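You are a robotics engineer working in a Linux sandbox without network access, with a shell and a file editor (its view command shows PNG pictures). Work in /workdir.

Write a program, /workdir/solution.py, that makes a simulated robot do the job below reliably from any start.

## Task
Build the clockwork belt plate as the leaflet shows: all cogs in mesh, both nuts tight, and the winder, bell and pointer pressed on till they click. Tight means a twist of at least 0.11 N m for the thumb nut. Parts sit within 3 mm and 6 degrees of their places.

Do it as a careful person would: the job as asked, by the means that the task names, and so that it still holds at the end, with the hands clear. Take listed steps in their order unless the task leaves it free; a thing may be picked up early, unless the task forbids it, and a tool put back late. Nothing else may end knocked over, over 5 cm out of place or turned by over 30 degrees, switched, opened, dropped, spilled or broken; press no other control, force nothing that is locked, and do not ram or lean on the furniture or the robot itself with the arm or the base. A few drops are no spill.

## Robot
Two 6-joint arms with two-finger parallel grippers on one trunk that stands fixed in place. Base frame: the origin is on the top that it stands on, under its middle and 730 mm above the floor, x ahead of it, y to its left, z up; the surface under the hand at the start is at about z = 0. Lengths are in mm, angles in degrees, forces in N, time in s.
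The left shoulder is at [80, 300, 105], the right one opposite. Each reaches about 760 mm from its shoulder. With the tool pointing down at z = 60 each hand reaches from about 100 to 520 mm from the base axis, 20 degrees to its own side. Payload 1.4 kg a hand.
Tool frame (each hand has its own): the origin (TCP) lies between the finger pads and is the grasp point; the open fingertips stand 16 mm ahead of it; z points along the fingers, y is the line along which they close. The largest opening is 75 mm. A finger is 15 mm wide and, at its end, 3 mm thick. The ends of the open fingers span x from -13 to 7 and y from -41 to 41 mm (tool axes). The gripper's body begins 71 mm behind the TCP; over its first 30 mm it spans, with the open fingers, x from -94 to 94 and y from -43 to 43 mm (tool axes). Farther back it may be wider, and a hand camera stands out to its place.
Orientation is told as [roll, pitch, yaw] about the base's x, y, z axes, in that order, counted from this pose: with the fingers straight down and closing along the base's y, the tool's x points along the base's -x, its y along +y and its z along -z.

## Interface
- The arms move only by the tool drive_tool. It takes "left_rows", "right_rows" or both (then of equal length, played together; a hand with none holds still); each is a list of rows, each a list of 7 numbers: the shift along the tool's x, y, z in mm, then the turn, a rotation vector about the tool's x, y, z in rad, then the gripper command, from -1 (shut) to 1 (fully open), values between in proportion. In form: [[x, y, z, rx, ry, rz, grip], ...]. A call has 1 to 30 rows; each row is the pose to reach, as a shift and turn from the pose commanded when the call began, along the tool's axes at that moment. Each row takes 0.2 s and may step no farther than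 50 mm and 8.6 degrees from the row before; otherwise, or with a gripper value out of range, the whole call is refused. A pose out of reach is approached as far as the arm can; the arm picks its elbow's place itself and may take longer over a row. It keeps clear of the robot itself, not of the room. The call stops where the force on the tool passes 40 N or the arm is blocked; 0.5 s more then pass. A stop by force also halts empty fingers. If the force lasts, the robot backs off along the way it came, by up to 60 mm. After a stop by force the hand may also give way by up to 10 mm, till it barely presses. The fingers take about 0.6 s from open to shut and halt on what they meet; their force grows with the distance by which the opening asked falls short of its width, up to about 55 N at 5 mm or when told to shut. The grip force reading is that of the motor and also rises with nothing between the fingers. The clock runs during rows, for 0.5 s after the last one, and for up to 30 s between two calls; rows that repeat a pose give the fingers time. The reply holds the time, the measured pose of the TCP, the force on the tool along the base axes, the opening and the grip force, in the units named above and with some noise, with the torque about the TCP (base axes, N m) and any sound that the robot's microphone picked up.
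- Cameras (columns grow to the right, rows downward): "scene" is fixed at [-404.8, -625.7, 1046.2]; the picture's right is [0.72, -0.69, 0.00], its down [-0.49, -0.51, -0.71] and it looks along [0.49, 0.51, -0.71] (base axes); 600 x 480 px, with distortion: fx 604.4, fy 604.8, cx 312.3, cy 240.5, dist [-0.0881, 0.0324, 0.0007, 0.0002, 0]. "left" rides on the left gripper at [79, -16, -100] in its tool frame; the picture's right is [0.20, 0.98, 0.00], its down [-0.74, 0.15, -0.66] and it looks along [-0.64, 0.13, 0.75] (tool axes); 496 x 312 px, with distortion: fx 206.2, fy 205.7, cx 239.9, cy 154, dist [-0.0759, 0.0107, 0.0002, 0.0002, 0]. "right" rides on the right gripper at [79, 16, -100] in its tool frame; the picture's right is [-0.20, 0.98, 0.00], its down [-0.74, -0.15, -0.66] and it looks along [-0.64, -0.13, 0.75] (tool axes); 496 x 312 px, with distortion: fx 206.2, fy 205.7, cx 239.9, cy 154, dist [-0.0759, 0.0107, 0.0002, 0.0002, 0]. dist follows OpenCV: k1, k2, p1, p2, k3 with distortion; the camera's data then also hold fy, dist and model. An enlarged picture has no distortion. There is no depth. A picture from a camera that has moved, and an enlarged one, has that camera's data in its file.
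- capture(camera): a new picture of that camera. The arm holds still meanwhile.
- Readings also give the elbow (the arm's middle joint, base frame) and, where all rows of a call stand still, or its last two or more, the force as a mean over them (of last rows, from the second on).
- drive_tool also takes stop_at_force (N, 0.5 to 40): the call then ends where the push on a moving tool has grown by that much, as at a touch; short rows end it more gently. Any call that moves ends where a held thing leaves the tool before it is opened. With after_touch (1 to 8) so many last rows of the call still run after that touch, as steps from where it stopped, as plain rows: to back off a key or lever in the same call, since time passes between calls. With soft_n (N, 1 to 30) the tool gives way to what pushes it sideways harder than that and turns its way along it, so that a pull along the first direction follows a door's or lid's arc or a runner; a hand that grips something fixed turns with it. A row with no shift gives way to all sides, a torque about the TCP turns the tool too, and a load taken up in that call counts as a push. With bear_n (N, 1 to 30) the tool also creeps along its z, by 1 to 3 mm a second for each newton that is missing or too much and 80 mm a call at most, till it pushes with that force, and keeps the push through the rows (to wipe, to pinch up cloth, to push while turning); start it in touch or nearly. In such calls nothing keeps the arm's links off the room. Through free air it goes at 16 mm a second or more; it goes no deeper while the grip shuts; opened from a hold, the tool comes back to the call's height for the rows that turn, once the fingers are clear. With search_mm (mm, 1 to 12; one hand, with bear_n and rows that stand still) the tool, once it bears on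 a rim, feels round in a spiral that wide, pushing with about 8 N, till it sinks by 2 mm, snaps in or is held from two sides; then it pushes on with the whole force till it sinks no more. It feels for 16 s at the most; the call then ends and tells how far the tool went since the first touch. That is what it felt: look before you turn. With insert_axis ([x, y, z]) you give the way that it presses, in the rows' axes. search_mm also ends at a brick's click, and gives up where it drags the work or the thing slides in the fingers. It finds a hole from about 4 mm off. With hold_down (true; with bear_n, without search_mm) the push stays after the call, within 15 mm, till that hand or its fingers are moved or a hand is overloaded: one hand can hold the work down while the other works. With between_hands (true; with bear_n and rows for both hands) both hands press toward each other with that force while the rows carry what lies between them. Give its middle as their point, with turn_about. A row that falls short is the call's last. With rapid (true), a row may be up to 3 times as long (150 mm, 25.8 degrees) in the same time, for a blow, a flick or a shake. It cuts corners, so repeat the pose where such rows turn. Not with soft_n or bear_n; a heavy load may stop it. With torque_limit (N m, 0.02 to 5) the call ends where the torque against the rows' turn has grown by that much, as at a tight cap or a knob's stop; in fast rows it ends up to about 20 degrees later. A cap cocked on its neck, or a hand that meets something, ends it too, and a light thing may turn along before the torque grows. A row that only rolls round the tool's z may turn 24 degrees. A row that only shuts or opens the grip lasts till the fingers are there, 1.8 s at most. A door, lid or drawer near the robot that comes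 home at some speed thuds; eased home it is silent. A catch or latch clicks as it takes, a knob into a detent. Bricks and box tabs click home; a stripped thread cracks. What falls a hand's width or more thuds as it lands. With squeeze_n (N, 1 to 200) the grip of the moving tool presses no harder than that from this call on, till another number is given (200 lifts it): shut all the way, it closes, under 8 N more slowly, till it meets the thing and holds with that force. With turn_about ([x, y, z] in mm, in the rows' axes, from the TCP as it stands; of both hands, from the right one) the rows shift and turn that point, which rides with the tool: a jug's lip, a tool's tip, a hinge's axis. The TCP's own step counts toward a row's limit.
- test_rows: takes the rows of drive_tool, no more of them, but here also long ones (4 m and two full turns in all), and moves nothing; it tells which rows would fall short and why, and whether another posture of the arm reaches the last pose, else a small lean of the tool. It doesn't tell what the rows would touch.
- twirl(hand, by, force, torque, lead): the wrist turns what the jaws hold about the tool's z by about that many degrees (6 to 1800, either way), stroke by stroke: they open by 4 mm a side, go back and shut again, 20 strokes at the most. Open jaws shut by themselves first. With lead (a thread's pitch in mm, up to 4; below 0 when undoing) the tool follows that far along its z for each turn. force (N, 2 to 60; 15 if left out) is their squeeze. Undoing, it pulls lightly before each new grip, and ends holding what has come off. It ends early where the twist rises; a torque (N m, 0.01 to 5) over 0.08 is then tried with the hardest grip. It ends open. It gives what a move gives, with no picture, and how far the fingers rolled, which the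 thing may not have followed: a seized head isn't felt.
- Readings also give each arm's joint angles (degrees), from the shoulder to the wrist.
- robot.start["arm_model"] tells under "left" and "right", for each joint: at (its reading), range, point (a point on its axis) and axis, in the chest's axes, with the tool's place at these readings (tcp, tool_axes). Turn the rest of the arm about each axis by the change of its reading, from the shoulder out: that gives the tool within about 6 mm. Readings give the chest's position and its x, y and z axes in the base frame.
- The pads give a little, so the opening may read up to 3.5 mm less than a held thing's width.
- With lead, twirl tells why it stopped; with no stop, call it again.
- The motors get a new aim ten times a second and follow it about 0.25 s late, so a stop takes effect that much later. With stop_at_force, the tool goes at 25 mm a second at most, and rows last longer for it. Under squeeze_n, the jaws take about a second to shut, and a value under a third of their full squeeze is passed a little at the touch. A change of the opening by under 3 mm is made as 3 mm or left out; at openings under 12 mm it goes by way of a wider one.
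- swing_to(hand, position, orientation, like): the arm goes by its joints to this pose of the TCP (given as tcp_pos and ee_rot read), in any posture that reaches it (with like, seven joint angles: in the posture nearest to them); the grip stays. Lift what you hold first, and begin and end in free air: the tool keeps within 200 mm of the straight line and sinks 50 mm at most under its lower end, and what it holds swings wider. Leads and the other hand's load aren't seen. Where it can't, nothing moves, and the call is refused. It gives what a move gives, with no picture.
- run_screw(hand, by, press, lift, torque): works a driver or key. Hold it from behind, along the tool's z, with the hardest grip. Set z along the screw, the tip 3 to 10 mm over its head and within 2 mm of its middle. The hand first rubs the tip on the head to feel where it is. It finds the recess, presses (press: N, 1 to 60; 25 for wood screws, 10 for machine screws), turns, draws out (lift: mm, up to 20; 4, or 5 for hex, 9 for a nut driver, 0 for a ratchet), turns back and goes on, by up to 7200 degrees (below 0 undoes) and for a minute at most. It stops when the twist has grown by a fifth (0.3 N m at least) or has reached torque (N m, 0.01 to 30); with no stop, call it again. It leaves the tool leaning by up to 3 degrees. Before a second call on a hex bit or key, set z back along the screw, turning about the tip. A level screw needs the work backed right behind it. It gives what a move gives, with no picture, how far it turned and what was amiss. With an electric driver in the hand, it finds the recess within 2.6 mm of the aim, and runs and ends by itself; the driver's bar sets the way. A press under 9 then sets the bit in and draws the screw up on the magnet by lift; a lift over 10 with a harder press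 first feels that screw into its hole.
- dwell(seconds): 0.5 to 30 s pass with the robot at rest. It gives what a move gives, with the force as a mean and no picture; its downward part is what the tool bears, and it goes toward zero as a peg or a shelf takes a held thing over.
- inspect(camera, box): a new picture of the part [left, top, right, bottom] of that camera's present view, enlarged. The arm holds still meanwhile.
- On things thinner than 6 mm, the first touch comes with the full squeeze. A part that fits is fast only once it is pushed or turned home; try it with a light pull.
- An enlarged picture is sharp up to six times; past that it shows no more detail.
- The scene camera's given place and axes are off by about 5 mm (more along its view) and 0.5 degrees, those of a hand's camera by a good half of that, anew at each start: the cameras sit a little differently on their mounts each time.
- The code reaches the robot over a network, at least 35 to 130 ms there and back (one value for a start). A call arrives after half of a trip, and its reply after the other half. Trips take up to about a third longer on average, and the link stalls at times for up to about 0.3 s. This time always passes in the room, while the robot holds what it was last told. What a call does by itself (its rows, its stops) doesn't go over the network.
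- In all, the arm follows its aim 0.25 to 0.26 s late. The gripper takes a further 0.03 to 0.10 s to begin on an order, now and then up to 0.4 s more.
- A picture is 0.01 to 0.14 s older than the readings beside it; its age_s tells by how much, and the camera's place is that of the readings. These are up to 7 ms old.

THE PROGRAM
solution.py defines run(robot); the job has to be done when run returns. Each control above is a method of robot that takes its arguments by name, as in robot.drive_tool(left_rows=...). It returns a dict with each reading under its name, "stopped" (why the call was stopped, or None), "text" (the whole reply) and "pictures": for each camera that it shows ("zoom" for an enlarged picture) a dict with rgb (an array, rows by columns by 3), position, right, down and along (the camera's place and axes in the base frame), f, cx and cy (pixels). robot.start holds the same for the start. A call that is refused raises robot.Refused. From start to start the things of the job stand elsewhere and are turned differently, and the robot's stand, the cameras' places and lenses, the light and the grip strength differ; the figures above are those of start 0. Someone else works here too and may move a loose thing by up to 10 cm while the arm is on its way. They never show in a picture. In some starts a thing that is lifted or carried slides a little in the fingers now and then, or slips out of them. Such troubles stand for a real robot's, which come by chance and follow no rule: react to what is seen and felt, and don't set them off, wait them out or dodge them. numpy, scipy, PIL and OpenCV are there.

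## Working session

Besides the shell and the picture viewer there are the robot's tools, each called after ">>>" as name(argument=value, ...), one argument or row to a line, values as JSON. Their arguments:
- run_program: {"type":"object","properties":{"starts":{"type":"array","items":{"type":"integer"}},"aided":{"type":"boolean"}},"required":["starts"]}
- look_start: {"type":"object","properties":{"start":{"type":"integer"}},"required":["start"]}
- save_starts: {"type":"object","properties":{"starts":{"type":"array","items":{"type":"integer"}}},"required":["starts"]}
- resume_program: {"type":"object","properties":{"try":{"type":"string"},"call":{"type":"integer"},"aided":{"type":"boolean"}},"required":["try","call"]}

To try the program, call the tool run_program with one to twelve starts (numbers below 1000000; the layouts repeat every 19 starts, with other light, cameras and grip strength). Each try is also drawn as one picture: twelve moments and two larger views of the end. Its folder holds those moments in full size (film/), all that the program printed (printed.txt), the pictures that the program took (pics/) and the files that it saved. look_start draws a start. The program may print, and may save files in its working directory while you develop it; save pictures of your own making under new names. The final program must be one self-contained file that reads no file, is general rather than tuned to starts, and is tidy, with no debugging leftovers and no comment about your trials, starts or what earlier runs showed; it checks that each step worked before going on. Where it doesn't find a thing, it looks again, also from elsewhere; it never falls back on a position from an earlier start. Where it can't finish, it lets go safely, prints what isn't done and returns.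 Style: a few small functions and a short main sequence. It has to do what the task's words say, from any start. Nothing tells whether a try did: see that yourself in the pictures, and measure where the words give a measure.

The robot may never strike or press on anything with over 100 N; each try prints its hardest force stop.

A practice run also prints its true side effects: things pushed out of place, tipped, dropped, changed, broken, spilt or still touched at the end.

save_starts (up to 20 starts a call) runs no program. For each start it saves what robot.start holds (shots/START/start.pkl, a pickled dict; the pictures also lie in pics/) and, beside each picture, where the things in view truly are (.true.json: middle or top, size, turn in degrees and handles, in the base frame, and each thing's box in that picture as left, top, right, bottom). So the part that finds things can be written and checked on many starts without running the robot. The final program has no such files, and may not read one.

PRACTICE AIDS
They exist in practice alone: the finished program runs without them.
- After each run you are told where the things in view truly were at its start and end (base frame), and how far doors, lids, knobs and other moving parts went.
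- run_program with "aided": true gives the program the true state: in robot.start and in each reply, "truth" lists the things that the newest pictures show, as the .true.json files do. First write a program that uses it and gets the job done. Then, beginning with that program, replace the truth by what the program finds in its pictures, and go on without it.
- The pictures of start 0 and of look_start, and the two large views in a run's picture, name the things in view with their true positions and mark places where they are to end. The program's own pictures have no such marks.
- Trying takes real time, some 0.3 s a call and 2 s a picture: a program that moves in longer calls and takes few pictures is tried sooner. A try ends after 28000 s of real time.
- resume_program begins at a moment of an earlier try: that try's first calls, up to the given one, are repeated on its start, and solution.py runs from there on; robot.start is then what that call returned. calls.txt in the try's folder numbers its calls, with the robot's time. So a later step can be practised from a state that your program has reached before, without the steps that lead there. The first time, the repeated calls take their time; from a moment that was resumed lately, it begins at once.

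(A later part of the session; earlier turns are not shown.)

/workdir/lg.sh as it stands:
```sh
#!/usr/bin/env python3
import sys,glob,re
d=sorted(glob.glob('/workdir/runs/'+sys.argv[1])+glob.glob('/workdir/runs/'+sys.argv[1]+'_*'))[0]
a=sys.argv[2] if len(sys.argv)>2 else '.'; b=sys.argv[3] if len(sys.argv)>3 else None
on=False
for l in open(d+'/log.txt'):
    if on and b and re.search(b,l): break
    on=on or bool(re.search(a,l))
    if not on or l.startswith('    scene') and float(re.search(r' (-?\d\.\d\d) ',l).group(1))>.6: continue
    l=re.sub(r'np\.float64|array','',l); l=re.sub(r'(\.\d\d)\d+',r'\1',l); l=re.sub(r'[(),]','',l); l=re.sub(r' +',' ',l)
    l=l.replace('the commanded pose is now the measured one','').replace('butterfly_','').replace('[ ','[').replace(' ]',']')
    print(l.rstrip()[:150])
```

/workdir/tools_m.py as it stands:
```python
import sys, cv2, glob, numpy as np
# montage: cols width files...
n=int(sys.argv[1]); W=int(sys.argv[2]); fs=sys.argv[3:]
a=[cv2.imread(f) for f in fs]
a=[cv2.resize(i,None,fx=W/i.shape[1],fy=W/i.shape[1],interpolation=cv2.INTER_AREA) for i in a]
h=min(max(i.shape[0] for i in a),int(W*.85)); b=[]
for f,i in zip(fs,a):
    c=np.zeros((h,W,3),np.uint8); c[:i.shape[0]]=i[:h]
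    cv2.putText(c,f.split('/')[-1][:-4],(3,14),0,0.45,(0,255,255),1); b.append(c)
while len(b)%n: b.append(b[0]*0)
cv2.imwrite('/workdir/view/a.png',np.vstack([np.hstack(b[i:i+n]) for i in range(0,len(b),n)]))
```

```bash
cd /workdir; ./lg.sh 026_start19 'step 9' 'step 11' | grep -v " gap " | cut -c1-190 | head -70
```

```text
== step 9 bridge bar: call 446 1866 s sim 682
bridge bar [470.78 45.76 19.08] left 8.64
 v123_loose_bridge_bar 0.93 [471.01 46.02 17.9] 0.7
 loose [471.01 46.02 17.9] -1.10
 v124_held_bridge_bar 0.92 [-0.04 -2.22 2.72 0.33 -0.41 -0.45]
 v125_held_bridge_bar 0.75 [0.01 -0.13 -0.21 -0.07 0.18 -0.01]
 v126_plate 0.76 [332.17 45.43 2.51 0.44 0.36 -0.53] 498
 [0.65 -2.74 1.32]] [0.19 0.24 -0.78 0.29 -0.1 0.08] [0.7 0.19 4.04 -4.23 1.5 1.2]
 [-0.22 -1.08 -1.7]] [0.1 0.21 0.05 -0.15 -0.17 -0.12] [0.7 0.19 4.04 -4.23 1.5 1.2]
 depth 6.5 3.45 [-0.86 -0.8]
 v127_held_bridge_bar 0.82 [0.24 -1.72 -2.26 -0.09 1.12 0.08]
 v128_plate 0.77 [335.49 43.08 0.44 0.04 -0.22 -0.6] 517
 [0.52 0.3 -1.51]] [-0.15 0.27 -0.02 -0.17 0.02 0.2] [0.7 0.28 3.91 -4.19 1.5 1.2]
 [0.61 0.33 -1.57]] [-0.09 0.28 0.02 -0.15 0.08 0.05] [0.7 0.28 3.91 -4.19 1.5 1.2]
 [-0.63 0.54 -1.58]] [-0.07 0.27 0.04 0.05 -0.13 0.07] [0.7 0.28 3.91 -4.19 1.5 1.2]
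 [0.87 0.22 -0.79]] [-0.06 0.07 0.1 -0.24 0.14 -0.02] [0.7 0.28 3.91 -4.19 1.5 1.2]
 depth 9 -1.07 [1.5 -0.03]
 v129_held_bridge_bar 0.79 [0.49 -1.64 -2.2 0.11 -1.91 0.08]
 v130_plate 0.73 [334.64 42.82 0.74 -0. -0.12 -0.59] 541
 [0.1 0.2 0.38]] [0.06 -0.29 0.31 -0.22 0.1 -0.13] [0.7 0.22 3.99 -4.21 1.5 1.2]
 depth 9 -0.34 [0.59 -0.11]
 v131_held_bridge_bar 0.82 [0.23 -1.73 -2.31 0.06 1.89 0.03]
 v132_plate 0.74 [334.03 43.6 0.23 0.13 0.07 -0.64] 520
 [-0.45 -0. -2.64]] [0.03 0.67 -0.18 0.14 -0. 0.11] [0.7 0.3 3.88 -4.19 1.5 1.2]
 [0.08 -0.79 1.12]] [0.08 0.01 -0.3 0.22 -0.03 -0.01] [0.7 0.3 3.88 -4.19 1.5 1.2]
 [0.26 -0.8 0.27]] [0.01 0.02 -0.18 0.09 -0.19 -0.17] [0.7 0.3 3.88 -4.19 1.5 1.2]
 [-0.04 0.14 -1.01]] [0.01 -0.01 0.25 -0.18 -0.04 -0.18] [0.7 0.3 3.88 -4.19 1.5 1.2]
 depth 9 8.65 [-0.62 0.08]
 seat 0 0.87 [1.0 -1.3 3.4]
 v133_plate 0.44 [335.41 42.47 0.88 -0.08 -0.38 -0.5] 1095
 v134_held_bridge_bar 0.71 [0.55 -0.3 -0.89 0.01 -0.12 0.07]
 check 0.71 -0.28 [0.21] 0.12 -0.02
== step 10 thumb nut: call 495 2048 s sim 749
thumb nut [119.78 -149.32 -0.1] left 3.84
 ! 496 drive_tool stopped in row 21 left hand: the arm was blocked arm near the robot's body;  ['stops so far: 1' "stopped in row 21 left hand: the ar
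 ! 497 swing_to None ['stops so far: 1']
Setback: the left arm stopped: stopped in row 21 left hand: the arm was blocked arm near the robot's body; .
 ! 498 drive_tool None ['stops so far: 1']
 ! 499 drive_tool None ['stops so far: 1']
thumb nut [119.78 -149.32 -0.1] left 5.15
 ! 500 drive_tool None ['stops so far: 1']
 v135_loose_thumb_nut 0.63 [119.74 -149.01 3.84] 1.1
 loose [119.45 -149.1 4.32] 4.32
 ! 503 drive_tool None ['stops so far: 1']
 ! 504 swing_to None ['stops so far: 1']
Setback: the left arm stopped: out of reach.
 ! 505 drive_tool None ['stops so far: 1']
 ! 506 drive_tool None ['stops so far: 1']
thumb nut [119.45 -149.1 0.] left 4.17
 ! 507 drive_tool None ['stops so far: 1']
 v136_loose_thumb_nut 0.60 [119.21 -147.43 3.69] 0.9
 loose [118.84 -147.57 4.22] 4.22
 ! 510 drive_tool None ['stops so far: 1']
 ! 511 swing_to None ['stops so far: 1']
Setback: the left arm stopped: out of reach.
 ! 512 drive_tool None ['stops so far: 1']
 ! 513 drive_tool None ['stops so far: 1']
thumb nut [118.84 -147.57 0.] left 3.98
 ! 514 drive_tool stopped in row 10 left hand: the arm was blocked arm near the robot's body;  ['stops so far: 2' "stopped in row 10 left hand: the ar
 ! 515 swing_to None ['stops so far: 2']
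Setback: the left arm stopped: stopped in row 10 left hand: the arm was blocked arm near the robot's body; .
 ! 516 drive_tool None ['stops so far: 2']
 ! 517 drive_tool None ['stops so far: 2']
thumb nut [118.84 -147.57 0.] left 4.89
 ! 518 drive_tool None ['stops so far: 2']
 ! 519 swing_to None ['stops so far: 2']
Setback: the left arm stopped: out of reach.
FAILED thumb nut Traceback most recent call last:
 File "solution.py" line 1678 in run
 try: installbenchpart
```

View /workdir/runs/026_start19/film.png

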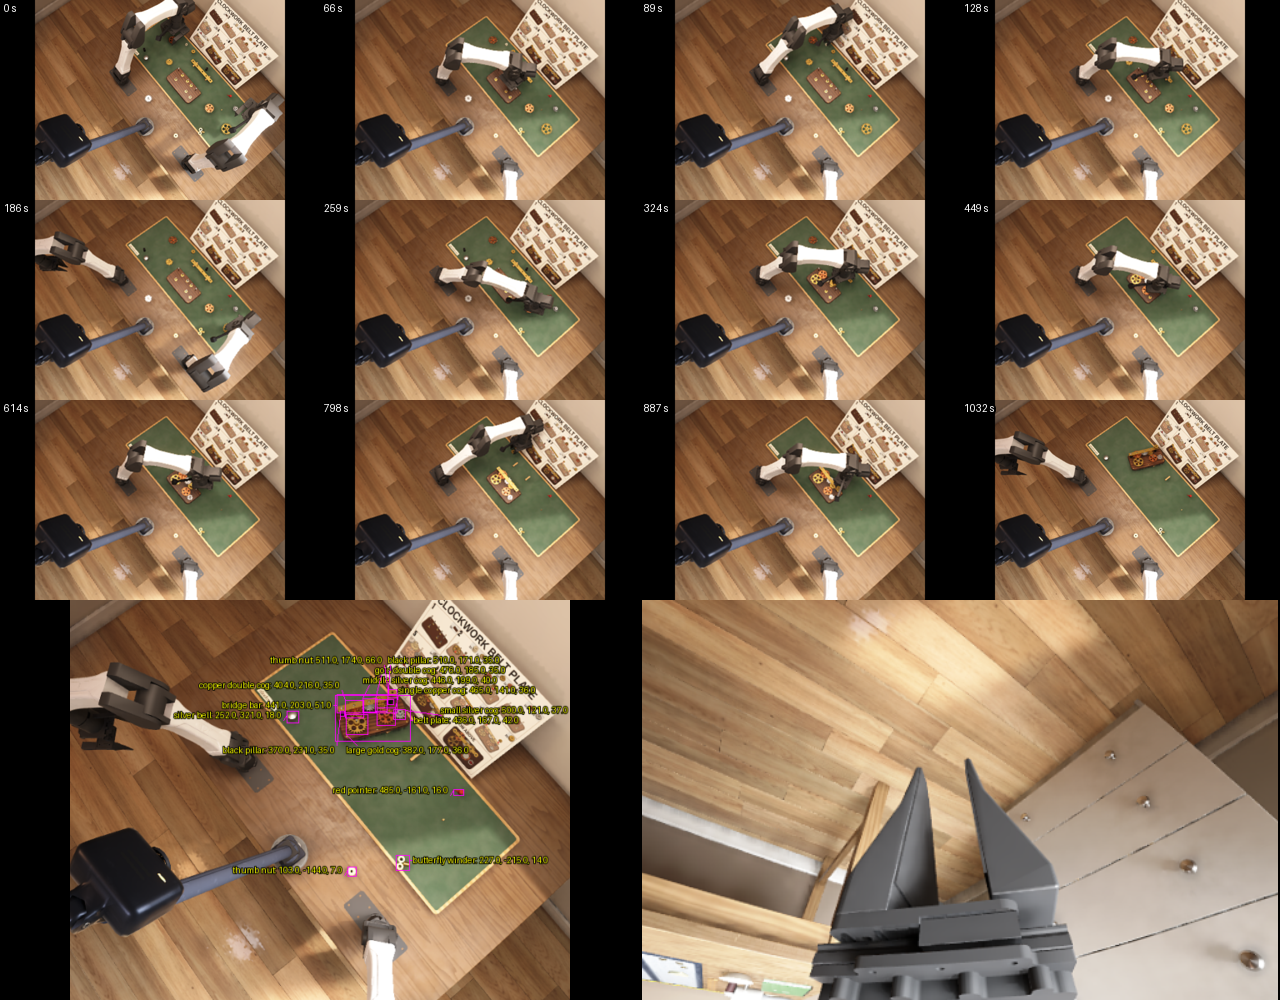

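```bash
cd /workdir; ./lg.sh 026_start19 'step 11' 'step 15' | grep -v " gap \|stops so far: 2'\]" | cut -c1-190 | head -90; sed -n 495,498p runs/026_start19/calls.txt | cut -c1-300
```

```text
== step 11 thumb nut: call 521 2108 s sim 789
thumb nut [513.39 171.25 8.68] left 2.89
 v137_loose_thumb_nut 0.90 [514.78 169.81 7.27] 0.7
 loose [514.88 169.77 7.1] -1.90
 v138_held_thumb_nut 0.84 [0.48 0.2 1.56 0.74 -0. -2.35]
 v139_held_thumb_nut 0.72 [0.16 -0.02 -0.31 -0.27 0.19 -0.01]
 v140_plate 0.70 [332.7 41.94 -0.43 0.12 0.21 -0.58] 1018
 depth 6.5 -0.16 [0.1 0.43]
 v141_held_thumb_nut 0.74 [-0.72 -0.37 1.16 -0.06 0.06 -0.42]
 v142_plate 0.70 [334.35 40.08 -1.36 -0.11 -0.01 -0.66] 1017
 depth 9 0.09 [1.34 -0.86]
 v143_held_thumb_nut 0.77 [-0.65 -0.33 1.1 -0.05 -0.12 -1.62]
 v144_plate 0.70 [335.25 38.98 -0.98 -0.27 -0.18 -0.68] 1001
 depth 9 0.64 [0.18 0.15]
 v145_held_thumb_nut 0.77 [-0.68 -0.39 1.12 -0.04 0.01 -0.01]
 v146_plate 0.70 [335.34 38.84 -0.52 -0.32 -0.24 -0.66] 1013
 depth 9 1.34 [0.31 0.32]
 v147_held_thumb_nut 0.79 [-0.69 -0.37 1.14 -0. 0.01 -0.01]
 v148_plate 0.70 [334.84 39.22 -0.46 -0.21 -0.17 -0.68] 1003
 depth 6.5 4.95 [1.15 -1.35]
 v149_held_thumb_nut 0.78 [2.64 1.31 -4.09 -0.51 0.15 -2.65]
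 v150_plate 0.67 [338.69 36.54 0.07 -0.3 -0.22 -0.66] 1011
 depth 9 -3.30 [-0.89 0.03]
 v151_held_thumb_nut 0.76 [2.35 1.44 -4.04 -0. 0.03 -0.01]
 v152_plate 0.70 [337.98 37.52 -1.01 -0.02 -0.04 -0.53] 1007
 depth 9 -0.49 [2.43 -3.08]
 v153_held_thumb_nut 0.70 [2.48 1.47 -5.08 -0.04 0.46 0.03]
 v154_plate 0.10 [347.15 38.01 1.77 0.08 0.18 -0.92] 968
 v155_plate 0.69 [346.99 40.1 1.4 0.22 0.21 -3.76] 964
 depth 9 1.09 [0.01 -0.9]
 v156_held_thumb_nut 0.72 [2.97 1.65 -5.11 -0.58 0.05 -0.5]
 v157_plate 0.11 [356.65 38.84 1.88 0.13 -0.06 -3.98] 961
 v158_plate 0.69 [359.6 40.74 1.01 0.34 -0. -7.78] 966
 depth 9 0.76 [0.29 -1.7]
 v159_held_thumb_nut 0.73 [3.05 1.62 -4.67 0.2 0.56 -1.2]
 v160_plate 0.04 [355.22 45.8 1.23 0.42 0.05 -7.85] 1028
 v161_plate 0.68 [376.6 42.14 1.2 0.7 0.18 -11.76] 963
Setback: the left arm stopped: out of reach.
thumb nut [512.28 169.16 11.47] left 6.35
 v162_loose_thumb_nut 0.22 [520.65 169.45 8.04] 22.3
Setback: the thumb nut is not where it was.
 v163_plate 0.01 [373.41 34.57 -2.22 0. 0. -12.14] 1050
 v164_plate 0.12 [517.45 64.18 0.28 0. 0. -16.82] 1077
thumb nut [548.92 186.9 8.52] left 15.94
 v165_loose_thumb_nut 0.19 [555.03 199.48 18.88] 12.5
Setback: the thumb nut is not where it was.
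 v166_plate 0.00 [374.26 34.07 -2.23 -0. -0. -11.56] 1049
 v167_plate 0.13 [511.11 64.92 0. 0. 0. -23.51] 1071
thumb nut [110.36 -144.44 -0.02] left 21.35
Setback: the left arm stopped: out of reach.
thumb nut [110.36 -144.44 -0.02] left 16.91
Setback: the left arm stopped: out of reach.
FAILED thumb nut Traceback most recent call last:
 File "solution.py" line 1678 in run
 try: installbenchpart
 ~~~~~~~^^^^^^^^^^^^
 File "solution.py" line 1580 in install
 raise Troublef"the {part.name} could not be fitted"
<run_path>.Trouble: the thumb nut could not be fitted

495 749.3 s inspect
496 755.0 s drive_tool
497 755.8 s swing_to
498 756.9 s drive_tool
```

```bash
cd /workdir; ./lg.sh 026_start34 'step 12' 'Setback' | grep -v "stops so far: 2'\]" | awk '/ gap /{g=$0; next} /depth/{print g} {print}' | cut -c1-150 | head -60; ls runs/026_start34/*held_butt*jpg | head -3
```

```text
== step 12 butterfly winder: call 700 3571 s sim 1095
butterfly winder [459.45 -326.29 17.28] left inf
 v163_loose_winder 0.84 [454.64 -328.98 15.25] 102.8
 loose [454.64 -328.98 15.25] -2.91
 v164_held_winder 0.81 [1.54 2.82 -0.42 0.21 -0.51 -0.19]
butterfly winder [306.99 130.34 17.4] right 15.41
 v165_loose_winder 0.85 [303.01 128.03 18.38] 101.3
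 loose [303.01 128.03 18.38] 0.99
 v166_held_winder 0.78 [0.29 1.64 0.79 -0.73 -0.13 0.55]
 v167_held_winder 0.65 [-0.04 -0.01 0.05 0.01 0.01 -0.09]
 v168_plate 0.69 [318.49 -46.83 3.38 -0.21 0.64 -2.43] 1076
 gap [[-0.76 0.6 -1.63]] [0.09 0.09 0.17 -0.41 -0.22 0.17] [0.7 2.51 1.83 -4.35 1.5 1.2]
 depth 6.5 -1.02 [0.68 1.34]
 v169_held_winder 0.64 [-0.91 -0.19 2.1 -0.07 -0.01 0.03]
 v170_plate 0.67 [320.12 -42.48 4.14 0.67 0.3 -2.62] 1088
 gap [[0.28 0.57 1.54]] [-0.03 -0.21 -0.11 -0.02 -0.05 0.27] [0.7 2.5 1.87 -4.37 1.5 1.2]
 depth 9 2.27 [1.42 1.39]
 v171_held_winder 0.66 [-0.91 -0.21 2.09 0.06 0.01 0.]
 v172_plate 0.69 [319.99 -42.46 3.88 0.85 0.38 -2.67] 1094
 gap [[-0.27 -0.35 1.09]] [0.11 0.01 -0.13 0.36 0.3 0.47] [0.7 2.49 1.87 -4.37 1.5 1.2]
 depth 9 2.27 [1.14 1.]
 v173_held_winder 0.65 [-0.96 -0.25 2.12 0.03 0.03 -0.]
 v174_plate 0.70 [319.53 -43.59 3.83 0.6 0.42 -2.69] 1093
 gap [[0.56 0.01 0.27]] [-0.07 -0.05 0.13 -0.39 0.09 -0.15] [0.7 2.5 1.88 -4.37 1.5 1.2]
 depth 9 4.05 [1.08 -0.29]
 v175_held_winder 0.67 [-0.9 -0.25 2.11 -0.05 -0.08 -0.05]
 v176_plate 0.69 [319.92 -42.47 3.82 0.92 0.4 -2.6] 1089
 gap [[-1.04 0.23 0.72]] [0.17 -0.26 0.17 -0. -0.03 -0.29] [0.7 2.5 1.84 -4.33 1.5 1.2]
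 depth 6.5 3.29 [-0.41 2.29]
 v177_held_winder 0.67 [0.94 0.25 -2.28 -0.02 0.02 -0.05]
 v178_plate 0.68 [319.67 -44.01 3.88 0.61 0.44 -2.64] 1095
 gap [[0.15 0.19 0.41]] [-0.03 -0.04 -0.08 0.11 -0.03 -0.15] [0.7 2.58 1.81 -4.38 1.5 1.2]
 depth 9 -1.82 [1.36 -1.58]
 v179_held_winder 0.67 [0.99 0.27 -2.16 0.11 -0.01 0.09]
 v180_plate 0.70 [320.54 -44.05 4.16 0.75 0.53 -2.87] 1091
 gap [[-0.18 -0.05 0.03]] [-0. -0.31 0.48 -0.72 -0.1 -0.57] [0.7 2.54 1.81 -4.35 1.5 1.2]
 depth 9 -1.60 [2.53 0.06]
 v181_held_winder 0.65 [0.92 0.22 -2.12 -0.07 0.1 -0.05]
 v182_plate 0.72 [319.81 -43.27 3.94 0.6 0.49 -2.54] 1090
 gap [[-0.03 -0.39 0.92]] [0.01 -0.36 0.44 -0.63 0.08 -0.16] [0.7 2.59 1.81 -4.39 1.5 1.2]
 depth 9 -1.86 [1.02 -0.92]
 v183_held_winder 0.68 [1.01 0.28 -2.11 0.06 -0.07 0.06]
 v184_plate 0.70 [320.67 -43.59 3.69 0.85 0.52 -2.82] 1095
 gap [[0.09 0.05 0.78]] [-0.01 -0.14 0.05 -0.08 0.03 -0.07] [0.7 2.56 1.8 -4.36 1.5 1.2]
 depth 9 1.53 [2.29 1.2]
 v185_held_winder 0.70 [0.89 0.21 -2. -0.06 -0.03 -0.07]
 v186_plate 0.73 [320.06 -42.32 3.91 1. 0.32 -2.52] 1079
 gap [[0.17 -0.22 1.36]] [0.02 -0. -0.25 0.44 0.21 0.59] [0.7 2.58 1.81 -4.39 1.5 1.2]
 depth 9 -1.73 [1.62 1.03]
runs/026_start34/v164_held_butterfly_winder.jpg
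runs/026_start34/v166_held_butterfly_winder.jpg
runs/026_start34/v167_held_butterfly_winder.jpg
```

```bash
cd /workdir; python3 tools_m.py 3 620 runs/026_start34/v168_plate.jpg runs/026_start34/v169_held*.jpg runs/026_start34/v174_plate.jpg; for s in 21 24 25 29 31 32 33; do echo "## $s"; ./lg.sh 026_start$s 'step 12' 'step 13' | grep "depth\|^butt\|Setback\|check\|press" | cut -c1-60 | tr '\n' ';' | sed 's/ depth//g; s/butterfly winder//g' | cut -c1-1100; echo; done
```

```text
## 21
 [349.22 -67.2 17.98] left inf; [274.17 -57.01 17.4] left 20.27; 6.5 1.64 [1.38 -0.55]; 9 0.97 [-0.64 -1.13]; 9 1.00 [-0.1 -0.19]; 9 6.56 [-0.13 -1.29]; check 0.63 1.41 [0.08] 0.50 -74.89; check 0.68 1.47 [0.] 0.15 -75.02; press 8 0.82 [-0.32 0.19] 0.21 [-1.8 -0.2 5.4]; press 14 0.42 [-0.12 0.19] 0.21 [-1.0 -0.3 9.7]; press 18 -0.00 [-0.12 0.13] 0.21 [-0.8 -0.5 15.2]; press 22 -1.27 [-0.54 0.33] 0.21 [-1.6 -0.3 18.1]; check 0.68 0.59 [0.] 0.69 -0.11;

## 24
 [236.87 -175.84 17.61] left 18.58; 6.5 0.23 [2.29 0.1]; 9 1.68 [0.74 1.81]; 9 0.40 [3.23 0.78]; 9 5.07 [0.25 1.75]; 6.5 0.83 [0.28 -0.17]; 9 -0.06 [3.86 0.28]; 9 1.48 [0.71 0.26]; 9 -0.19 [3.34 0.26]; 9 0.13 [2.83 1.41]; 9 2.96 [1.81 1.81];Setback: the  does not go on its pin.; [236.4 -180.98 21.97] left 21.53; 6.5 2.07 [-0.34 -1.63]; 9 1.00 [-0.54 -1.99]; 9 1.16 [0.21 -1.66]; 9 3.56 [-0.92 -1.12]; 6.5 -0.59 [1.3 -1.18]; 9 5.05 [-0.76 -0.66]; 9 1.37 [1.06 -1.27]; 9 4.86 [-0.29 -1.23]; 9 1.80 [0.75 -1.22]; 9 1.85 [0.11 -0.4];Setback: the  does not go on its pin.; [236.52 -183.25 25.71] left inf; [275.34 -56.53 17.4] left 18.82; 6.5 0.29 [2.65 -2.27]; 9 0.89 [1.19 -2.16]; 9 2.14 [0.47 -0.24]; 9 7.15 [-1.45 -1.51]; check 0.73 1.91 [0.03] 0.28 -75.33; check 0.68 1.82 [0.02] 0.15 -75.51; press 8 1.42 [-0.86 -0.06] -0.28 [2.1 -1.1 6.1]; press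 14 0.72 [-0.37 -0.07] -0.18 [0.9 0.0 10.9]; press 18 0.30 [-0.2 0.09] -0.18 [2.2 -1.4 15.8]; press 22 -0.79 [-0.1 0.19] -0.08 [1.5 -0.7 18.7]; check 0.70 0.71 [0.01] 0.79 -0.42;

## 25
 [457.59 -218.26 17.57] left inf; [301.47 131.06 17.4] right 15.43; 6.5 -0.64 [0.47 1.21]; 9 2.65 [-0.18 -0.06]; 9 2.04 [-0.03 -0.37]; 9 6.80 [0.75 -0.04]; check 0.67 1.90 [0.] 0.41 -15.88; check 0.77 2.30 [0.] 0.20 -15.85; press 8 0.69 [-1.01 -0.01] 1.87 [-1.4 -0.1 6.1]; press 14 -0.09 [-0.88 0.15] 2.06 [-0.9 -1.0 11.7]; press 18 -0.78 [-0.76 0.01] 2.06 [-0.4 -1.8 16.7]; press 22 -1.97 [-0.63 0.15] 2.06 [-1.9 -1.1 18.6]; check 0.77 0.34 [0.] 1.13 1.62;

## 29
 [498.59 184.27 17.8] left inf; [291.19 -50.51 17.4] left 17.74; 6.5 -0.35 [2.15 0.73]; 9 1.86 [0.19 1.84]; 9 0.69 [0.2 1.31]; 9 2.40 [0.63 0.82]; 6.5 0.27 [1.17 -0.74]; 9 0.47 [0.33 1.46]; 9 1.20 [0.49 0.49]; 9 -0.57 [2.73 0.96]; 9 -0.70 [3.33 0.33]; 9 4.00 [1.73 1.8];Setback: the  does not go on its pin.; [291.1 -53.18 22.26] left 20.39; 6.5 -0.83 [1.76 0.56]; 9 2.04 [0.29 1.15]; 9 0.26 [0.96 0.93]; 9 7.31 [-0.05 0.25]; check 0.59 2.09 [0.] 0.18 45.16; check 0.56 2.22 [0.05] 0.11 45.42; press 8 1.48 [-1.04 -0.2] -0.28 [-1.6 0.4 5.8]; press 14 0.73 [-1.31 -0.07] -0.38 [-2.1 1.2 13.2]; press 18 0.43 [-1.32 0.03] -0.38 [-1.5 0.9 16.4]; press 22 -0.94 [-1.28 -0.26] -0.48 [-2.3 0.4 18.4]; check 0.70 0.59 [0.02] 0.73 0.16;

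## 31
 [408.63 -86.58 17.61] left inf; [270.33 -39.42 17.4] left 14.02; 6.5 0.41 [2.12 -1.01]; 9 8.53 [0.02 -0.2]; check 0.56 3.74 [0.21] 0.28 14.83; check 0.58 3.03 [0.01] 0.67 15.02; press 8 1.62 [-0.92 -0.38] -0.33 [-0.9 1.2 10.6]; press 14 0.86 [-0.76 -0.42] -0.33 [-1.8 2.0 14.7]; press 18 0.47 [-0.68 -0.26] -0.43 [0.0 -0.3 17.4]; press 22 -0.61 [-0.7 -0.29] -0.53 [-1.4 0.9 21.2]; check 0.66 0.77 [0.] 1.15 0.34;

## 32
 [520.62 -316.92 17.62] right 21.78; 6.5 -0.26 [0.6 -0.48]; 9 7.62 [-0.78 -0.78]; check 0.67 2.78 [0.09] 0.46 -30.11; check 0.67 2.14 [0.08] 0.44 -30.01; press 8 1.77 [-0.2 -0.21] 1.92 [-1.4 -0.1 6.7]; press 14 1.26 [0.04 -0.49] 2.12 [-1.3 0.4 12.5]; press 18 0.86 [0.14 -0.65] 2.12 [-1.7 -1.1 15.4]; press 22 -0.24 [-0.29 -0.11] 2.22 [-2.6 -1.4 18.6]; check 0.67 0.69 [0.02] 1.12 2.02;

## 33
 [547.31 -158.18 6.08] left inf; [309.83 -100.45 17.4] right 19.93; 6.5 -1.14 [0.37 1.99]; 9 3.06 [0.73 0.51]; 9 2.42 [1. 0.48]; 9 1.45 [0.2 1.31]; 6.5 0.54 [0.11 1.23]; 9 1.87 [0.98 0.2]; 9 1.33 [0.63 -0.06]; 9 2.42 [0.47 0.62]; 9 1.00 [1.52 0.55]; 9 1.72 [1.5 0.34];Setback: the  does not go on its pin.; [313.65 -98.57 16.17] left inf; [307.96 -93.45 17.4] right 19.13;Setback: the right arm stopped: stopped in row 1 right hand:;Setback: the right arm stopped: stopped in row 3 right hand:; [305.41 -94.75 18.35] right 21.04; 6.5 -0.30 [3.9 0.16]; 9 4.77 [1.45 -0.16]; 9 1.30 [0.23 -0.81]; 9 10.92 [0.88 -0.46]; check 0.45 2.73 [0.] 0.10 -0.76; check 0.55 2.67 [0.] 0.56 -0.70; press 8 1.47 [0.81 0.23] 0.27 [-1.8 0.9 14.9]; press 14 0.40 [0.48 -0.1] 0.26 [-0.4 1.1 19.3]; check 0.63 0.59 [0.05] 1.26 0.55;
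```

View /workdir/view/a.png

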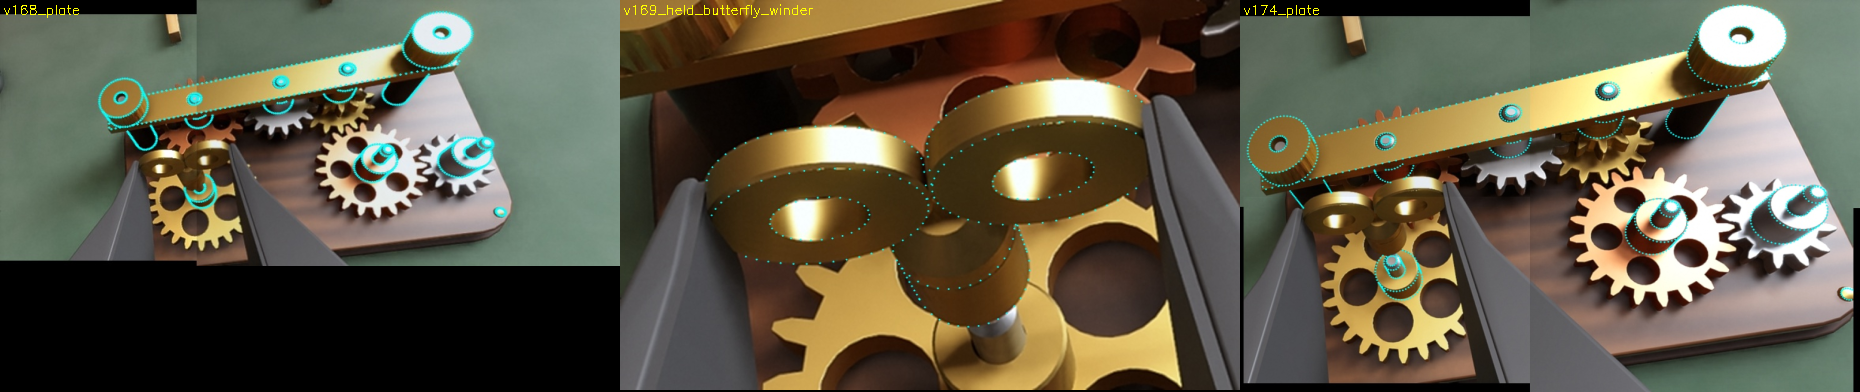

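```bash
cd /workdir; f() { ./lg.sh 026_start$1 "step $2" "step $3" | grep -v " gap \|scene\|_plate 0.[6-9]" | cut -c1-110 | tail -${4:-40}; }; echo "## 22"; f 22 8 9 22; echo "## 33"; f 33 8 9; echo "## 34"; f 34 7 8; echo "## 19"; f 19 8 9 18;  echo "## 25"; f 25 7 8 14
```

```text
## 22
 loose [373.78 -158.64 5.42] -3.18
 v110_held_black_pillar 0.84 [0.82 0.49 1.56 -1.49 2.14 0.91]
 v111_held_black_pillar 0.79 [-0.05 0. 0.03 -0.03 -0.12 -0.03]
 depth 6.5 0.76 [0.63 1.18]
 v113_held_black_pillar 0.79 [-0.25 -0.1 0.18 0.14 0.1 0.06]
 depth 9 1.79 [0.83 0.77]
 v115_held_black_pillar 0.77 [-0.24 -0.11 0.17 -0.01 0.09 -1.47]
 depth 9 1.79 [0.29 0.97]
 v117_held_black_pillar 0.75 [-0.27 -0.27 0.25 -0.12 -0.12 -0.1]
 depth 9 8.62 [0.53 1.1]
 seat 0 5.01 [0.2 -0.9 4.9]
 seat 0 4.73 [0.1 -0.9 5.3]
 v120_held_black_pillar 0.59 [0.78 0.85 -1.68 0.18 -0.53 -0.17]
 check 0.58 -0.65 [0.04] 0.55 14.66
Setback: the black pillar has not gone home.
 v122_held_black_pillar 0.72 [0.25 -0.24 -1.71 0.25 0.24 0.03]
 check 0.72 -0.85 [0.] 0.34 14.68
 v124_held_black_pillar 0.59 [1.09 -0.17 -2.75 0.23 0.27 -0.39]
 check 0.59 -0.92 [0.] 0.35 14.30
 seat 0 -0.87 [2.0 -0.9 1.2]
 v126_held_black_pillar 0.66 [0.83 -0.17 -2.24 -0.17 0.15 -0.63]
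 check 0.66 -0.49 [0.06] 0.22 13.86
## 33
 v105_loose_black_pillar 0.88 [345.49 -213.66 6.92] 0.4
 loose [344.91 -213.74 7.38] -1.21
 v106_held_black_pillar 0.70 [1.36 0.19 -0.94 -0.98 2.49 -0.16]
 v107_held_black_pillar 0.60 [-0.3 -0.12 0.54 0.78 -1.95 0.01]
 depth 6.5 5.72 [1.47 -0.14]
 v109_held_black_pillar 0.56 [2.99 2.21 -3.68 -0.1 -0.08 0.01]
 depth 9 -3.02 [-0.23 0.22]
 v111_held_black_pillar 0.53 [3.27 2.6 -4.52 -0.06 2.12 -0.11]
 depth 9 -3.01 [0.12 -0.35]
 v113_held_black_pillar 0.58 [4.2 3.34 -5.46 -1.64 6.13 -0.01]
 depth 9 10.59 [2.03 3.15]
 seat 0 6.25 [0.7 -1.2 8.5]
 seat 0 6.25 [-0.8 0.0 8.3]
 v116_held_black_pillar 0.18 [0.34 5.11 2.34 0.3 0.57 -0.9]
Setback: the black pillar is not seen on its pin.
 v118_held_black_pillar 0.21 [1. 7.12 3.61 -0.13 -0.24 -0.17]
Setback: the black pillar is not seen on its pin.
 v120_loose_black_pillar 0.85 [9.18 508.82 -0.11] 7.3
black pillar [9.18 508.82 -0.11] left 3.78
 v121_loose_black_pillar 0.03 [-21.53 511.32 2.97] 21.1
Setback: the black pillar is not where it was.
 v123_loose_black_pillar 0.52 [184.45 360.81 2.03] 20.2
black pillar [184.45 360.81 2.03] left 11.17
 v124_loose_black_pillar 0.00 None
Setback: the black pillar is not where it was.
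 v126_loose_black_pillar 0.33 [187.29 368.66 0.11] 1.2
 v127_loose_black_pillar 0.40 [197.79 327.17 6.96] 18.0
 v128_loose_black_pillar 0.49 [184.22 361.93 2.16] 21.5
 v129_loose_black_pillar 0.74 [383.44 535.29 8.53] 3.8
black pillar [383.44 535.29 8.53] left 4.86
 v130_loose_black_pillar 0.08 [366.17 536.32 5.04] 21.0
Setback: the black pillar is not where it was.
FAILED black pillar Traceback most recent call last:
 File "solution.py" line 1678 in run
 try: installbenchpart
 ~~~~~~~^^^^^^^^^^^^
 File "solution.py" line 1580 in install
 raise Troublef"the {part.name} could not be fitted"
<run_path>.Trouble: the black pillar could not be fitted

## 34
== step 7 black pillar: call 281 1290 s sim 423
black pillar [479.53 -237.2 7.94] right 4.82
 v079_loose_black_pillar 0.92 [476.31 -239.85 6.07] 0.8
 loose [476.09 -239.77 6.3] -2.29
 v080_held_black_pillar 0.74 [0.8 -0.36 0.6 -1.07 -0.05 -0.05]
 v081_held_black_pillar 0.72 [-0.17 0.27 -0.06 0.55 0.15 -0.07]
 depth 6.5 0.00 [0.61 -0.37]
 v083_held_black_pillar 0.72 [-0.82 -0.59 1.01 0.17 -0.08 0.05]
 depth 9 1.40 [0.48 -0.3]
 v085_held_black_pillar 0.64 [-0.44 -0.34 0.22 0.12 2.29 -0.32]
 depth 9 0.41 [-0.15 0.32]
 v087_held_black_pillar 0.65 [-0.37 -0.27 0.41 0.06 0.04 0.02]
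 depth 9 9.19 [0.14 0.24]
 seat 0 4.82 [-0.2 -0.5 4.8]
 seat 0 4.42 [0.2 0.0 4.2]
 v090_held_black_pillar 0.48 [0.7 0.5 -2.02 0.08 -0.29 0.04]
 check 0.48 -1.04 [0.] 0.30 44.79
Setback: the black pillar has not gone home.
 v092_held_black_pillar 0.31 [2.08 2.33 0.45 -0.18 -0.12 0.05]
Setback: the black pillar is not seen on its pin.
 v094_held_black_pillar 0.41 [0.27 -0.21 -1.43 -0.63 0.04 -0.48]
 check 0.41 -1.29 [0.03] 0.62 44.31
 seat 0 -1.22 [1.9 3.0 2.0]
 v096_held_black_pillar 0.43 [0.42 0.06 -0.73 -1.18 -0.4 -3.18]
 check 0.42 -0.33 [0.01] 1.24 41.13
## 19
 v109_held_black_pillar 0.80 [0.55 -0.45 -0.6 0.02 -0.06 -0.01]
 depth 9 1.78 [-1.63 0.3]
 v111_held_black_pillar 0.80 [0.52 -0.46 -0.6 -0.16 0.15 -0.11]
 depth 9 1.43 [0.42 -0.26]
 v113_held_black_pillar 0.81 [0.51 -0.45 -0.59 -0.12 0.04 -0.07]
 depth 6.5 0.79 [-0.63 0.13]
 v115_held_black_pillar 0.79 [-0.19 0.12 0.19 0.02 0.02 -0.03]
 depth 9 7.91 [0.09 -0.05]
 seat 0 6.71 [-0.1 1.1 3.2]
 seat 0 6.41 [-0.1 -0.2 5.1]
 v118_held_black_pillar 0.60 [1.19 -0.92 -2.49 0.03 -0.31 0.7]
 check 0.59 -0.83 [0.] 0.31 -14.14
Setback: the black pillar has not gone home.
 v120_held_black_pillar 0.60 [0.59 -0.32 -2.81 0.03 0.4 -0.34]
 check 0.59 -1.43 [0.] 0.39 -14.49
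 seat 0 -1.63 [0.7 -0.2 -0.2]
 v122_held_black_pillar 0.68 [0.57 -0.13 -2.11 0.11 0.13 -0.18]
 check 0.68 -0.79 [0.03] 0.16 -14.07
## 25
 depth 9 -0.75 [0.66 0.72]
 v099_held_black_pillar 0.82 [-0.06 -1.15 1.13 0.16 0.01 -1.77]
 depth 6.5 0.24 [-0.09 0.84]
 v101_held_black_pillar 0.84 [0.02 -0.88 0.88 0.1 0.08 -0.6]
 depth 9 8.74 [-0.92 -0.57]
 seat 0 -0.96 [0.2 -0.1 3.8]
 v103_plate 0.56 [315.98 -46.19 -0.01 0.38 -0.04 -0.12] 413
 v104_held_black_pillar 0.33 [0.22 3.37 0.17 -1.43 0.82 -1.94]
Setback: the black pillar is not seen on its pin.
 v106_held_black_pillar 0.51 [0.96 0.11 -1.96 -0.54 0.11 -0.1]
 check 0.51 -0.73 [0.14] 0.55 74.67
 seat 0 -1.22 [-2.8 -3.9 -0.2]
 v108_held_black_pillar 0.55 [0.87 0.28 -0.84 -0.86 -0.37 -1.53]
 check 0.55 0.26 [0.04] 0.94 72.82
```

```bash
cd /workdir; f() { ./lg.sh 026_start$1 "step $2" "step $3" | grep -v " gap \|scene\|^ \[" | cut -c1-110 | tail -${4:-40}; }; echo "## 22"; f 22 9 10 50 | head -42; echo "## 25"; f 25 9 10 200 | grep "depth\|Setback\|seat\|check\|^bridge" | tr '\n' ';'; python3 tools_m.py 3 620 runs/026_start34/v090_held*.jpg runs/026_start34/v092_held*.jpg runs/026_start25/v104_held*.jpg runs/026_start33/v113_held*.jpg runs/026_start33/v116_held*.jpg $(ls runs/026_start22/v*plate.jpg | awk -F/ '$3>"v141"' | head -1)
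```

```text
## 22
 v127_loose_bridge_bar 0.98 [459.15 157.16 18.84] 0.5
 loose [459.15 157.16 18.84] -0.15
 v128_held_bridge_bar 0.94 [-0.05 -1.8 0.09 0.04 0.69 -0.24]
 v129_held_bridge_bar 0.85 [-0.05 -0.04 -0.04 -0.07 0.94 0.03]
 v130_plate 0.76 [322.77 157.13 0.1 0.04 0.36 -0.03] 549
 depth 6.5 0.60 [-0.53 0.66]
 v131_held_bridge_bar 0.85 [-0.07 0.39 0.47 -0.23 -0.56 0.03]
 v132_plate 0.73 [326.8 155.44 -0.47 -0.27 -0.24 -0.02] 559
 depth 9 0.72 [0.55 0.6]
 v133_held_bridge_bar 0.82 [0.04 0.1 0.12 -0.05 -0.7 0.]
 v134_plate 0.73 [325.98 156.11 -0.77 -0.19 -0.05 0.04] 551
 depth 9 0.23 [0.48 -0.13]
 v135_held_bridge_bar 0.84 [-0.1 0.33 0.33 -0.07 0.64 0.01]
 v136_plate 0.78 [325.48 155.6 -0.53 -0.27 -0.11 -0.03] 530
 depth 9 0.46 [-0.74 0.9]
 v137_held_bridge_bar 0.86 [-0.1 0.39 0.42 0.02 0.17 0.02]
 v138_plate 0.73 [326.71 155.17 -0.44 -0.28 -0.19 0.03] 546
 depth 6.5 0.12 [-0.69 -0.04]
 v139_held_bridge_bar 0.87 [-0.17 0.79 0.89 0.03 0.04 0.01]
 v140_plate 0.74 [326.38 155.37 -0.39 -0.29 -0.11 -0.] 604
 depth 9 5.66 [-0.37 -0.02]
 seat 0 8.47 [0.0 -0.1 11.3]
 seat 0 8.48 [0.1 0.5 11.6]
 v141_plate 0.40 [326.94 155.21 -0.19 -0.35 -0.26 0.17] 1091
 v142_held_bridge_bar 0.51 [1.52 0.03 4.5 -0.73 -0.49 0.79]
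 check 0.51 4.84 [2.17] 0.88 1.26
Setback: the bridge bar has not gone home.
 v143_plate 0.35 [323.85 157.51 -0.23 -0.02 0.28 0.23] 888
 v144_plate 0.35 [323.79 157.52 -0.23 -0.02 0.37 0.23] 888
Setback: the plate is not seen.
 v145_plate 0.45 [324.07 156.94 -0.11 -0.01 0. 0.06] 1286
 v146_plate 0.34 [323.68 158.17 0.43 0.07 0.2 0.06] 922
 v147_plate 0.34 [323.69 158.23 0.52 0.1 0.22 0.05] 922
Setback: the plate is not seen.
 v148_plate 0.45 [324.07 156.94 -0.11 -0.01 0. 0.06] 1286
 v149_plate 0.34 [323.82 158.23 0.15 0.08 0.22 0.08] 907
 v150_plate 0.34 [323.78 158.25 0.15 0.1 0.28 0.08] 906
Setback: the plate is not seen.
 v151_plate 0.45 [324.07 156.94 -0.11 -0.02 0. 0.06] 1286
 v152_plate 0.33 [323.76 157.86 0.48 0. 0.22 0.08] 899
 v153_plate 0.33 [323.73 157.89 0.52 0.03 0.28 0.08] 899
Setback: the plate is not seen.
## 25
bridge bar [448.7 -44.83 19.05] left 12.08; depth 6.5 2.04 [2.01 -2.63]; depth 9 1.10 [0.59 -0.99]; depth 9 1.38 [0.62 -0.97]; depth 9 1.76 [-0.11 -0.31]; depth 6.5 2.14 [-0.79 -0.22]; depth 9 0.96 [0.32 -0.82]; depth 9 1.33 [0.82 -0.04]; depth 9 2.14 [-0.27 0.06]; depth 9 1.92 [0.88 -0.58]; depth 9 2.33 [0.47 -0.41];Setback: the bridge bar does not go on its pin.;bridge bar [449.46 -45.72 20.35] left 14.14; depth 6.5 2.16 [1.11 -1.12]; depth 9 1.57 [0.6 -0.88]; depth 9 0.92 [0.21 0.11]; depth 9 1.44 [0.62 -0.22]; depth 6.5 2.62 [0.67 -0.32]; depth 9 0.43 [0.56 0.07]; depth 9 0.94 [0.75 -1.46]; depth 9 1.69 [0.51 -0.25]; depth 9 1.24 [0.1 -0.79]; depth 9 1.72 [0.98 -0.69];Setback: the bridge bar does not go on its pin.;bridge bar [449.25 -45.55 20.44] right 17.13; depth 6.5 1.20 [-0.7 0.24]; depth 9 10.49 [-2.26 -1.2]; seat 0 -0.48 [-0.8 0.7 3.1]; check 0.71 -0.11 [0.33] 0.07 -0.01;
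```

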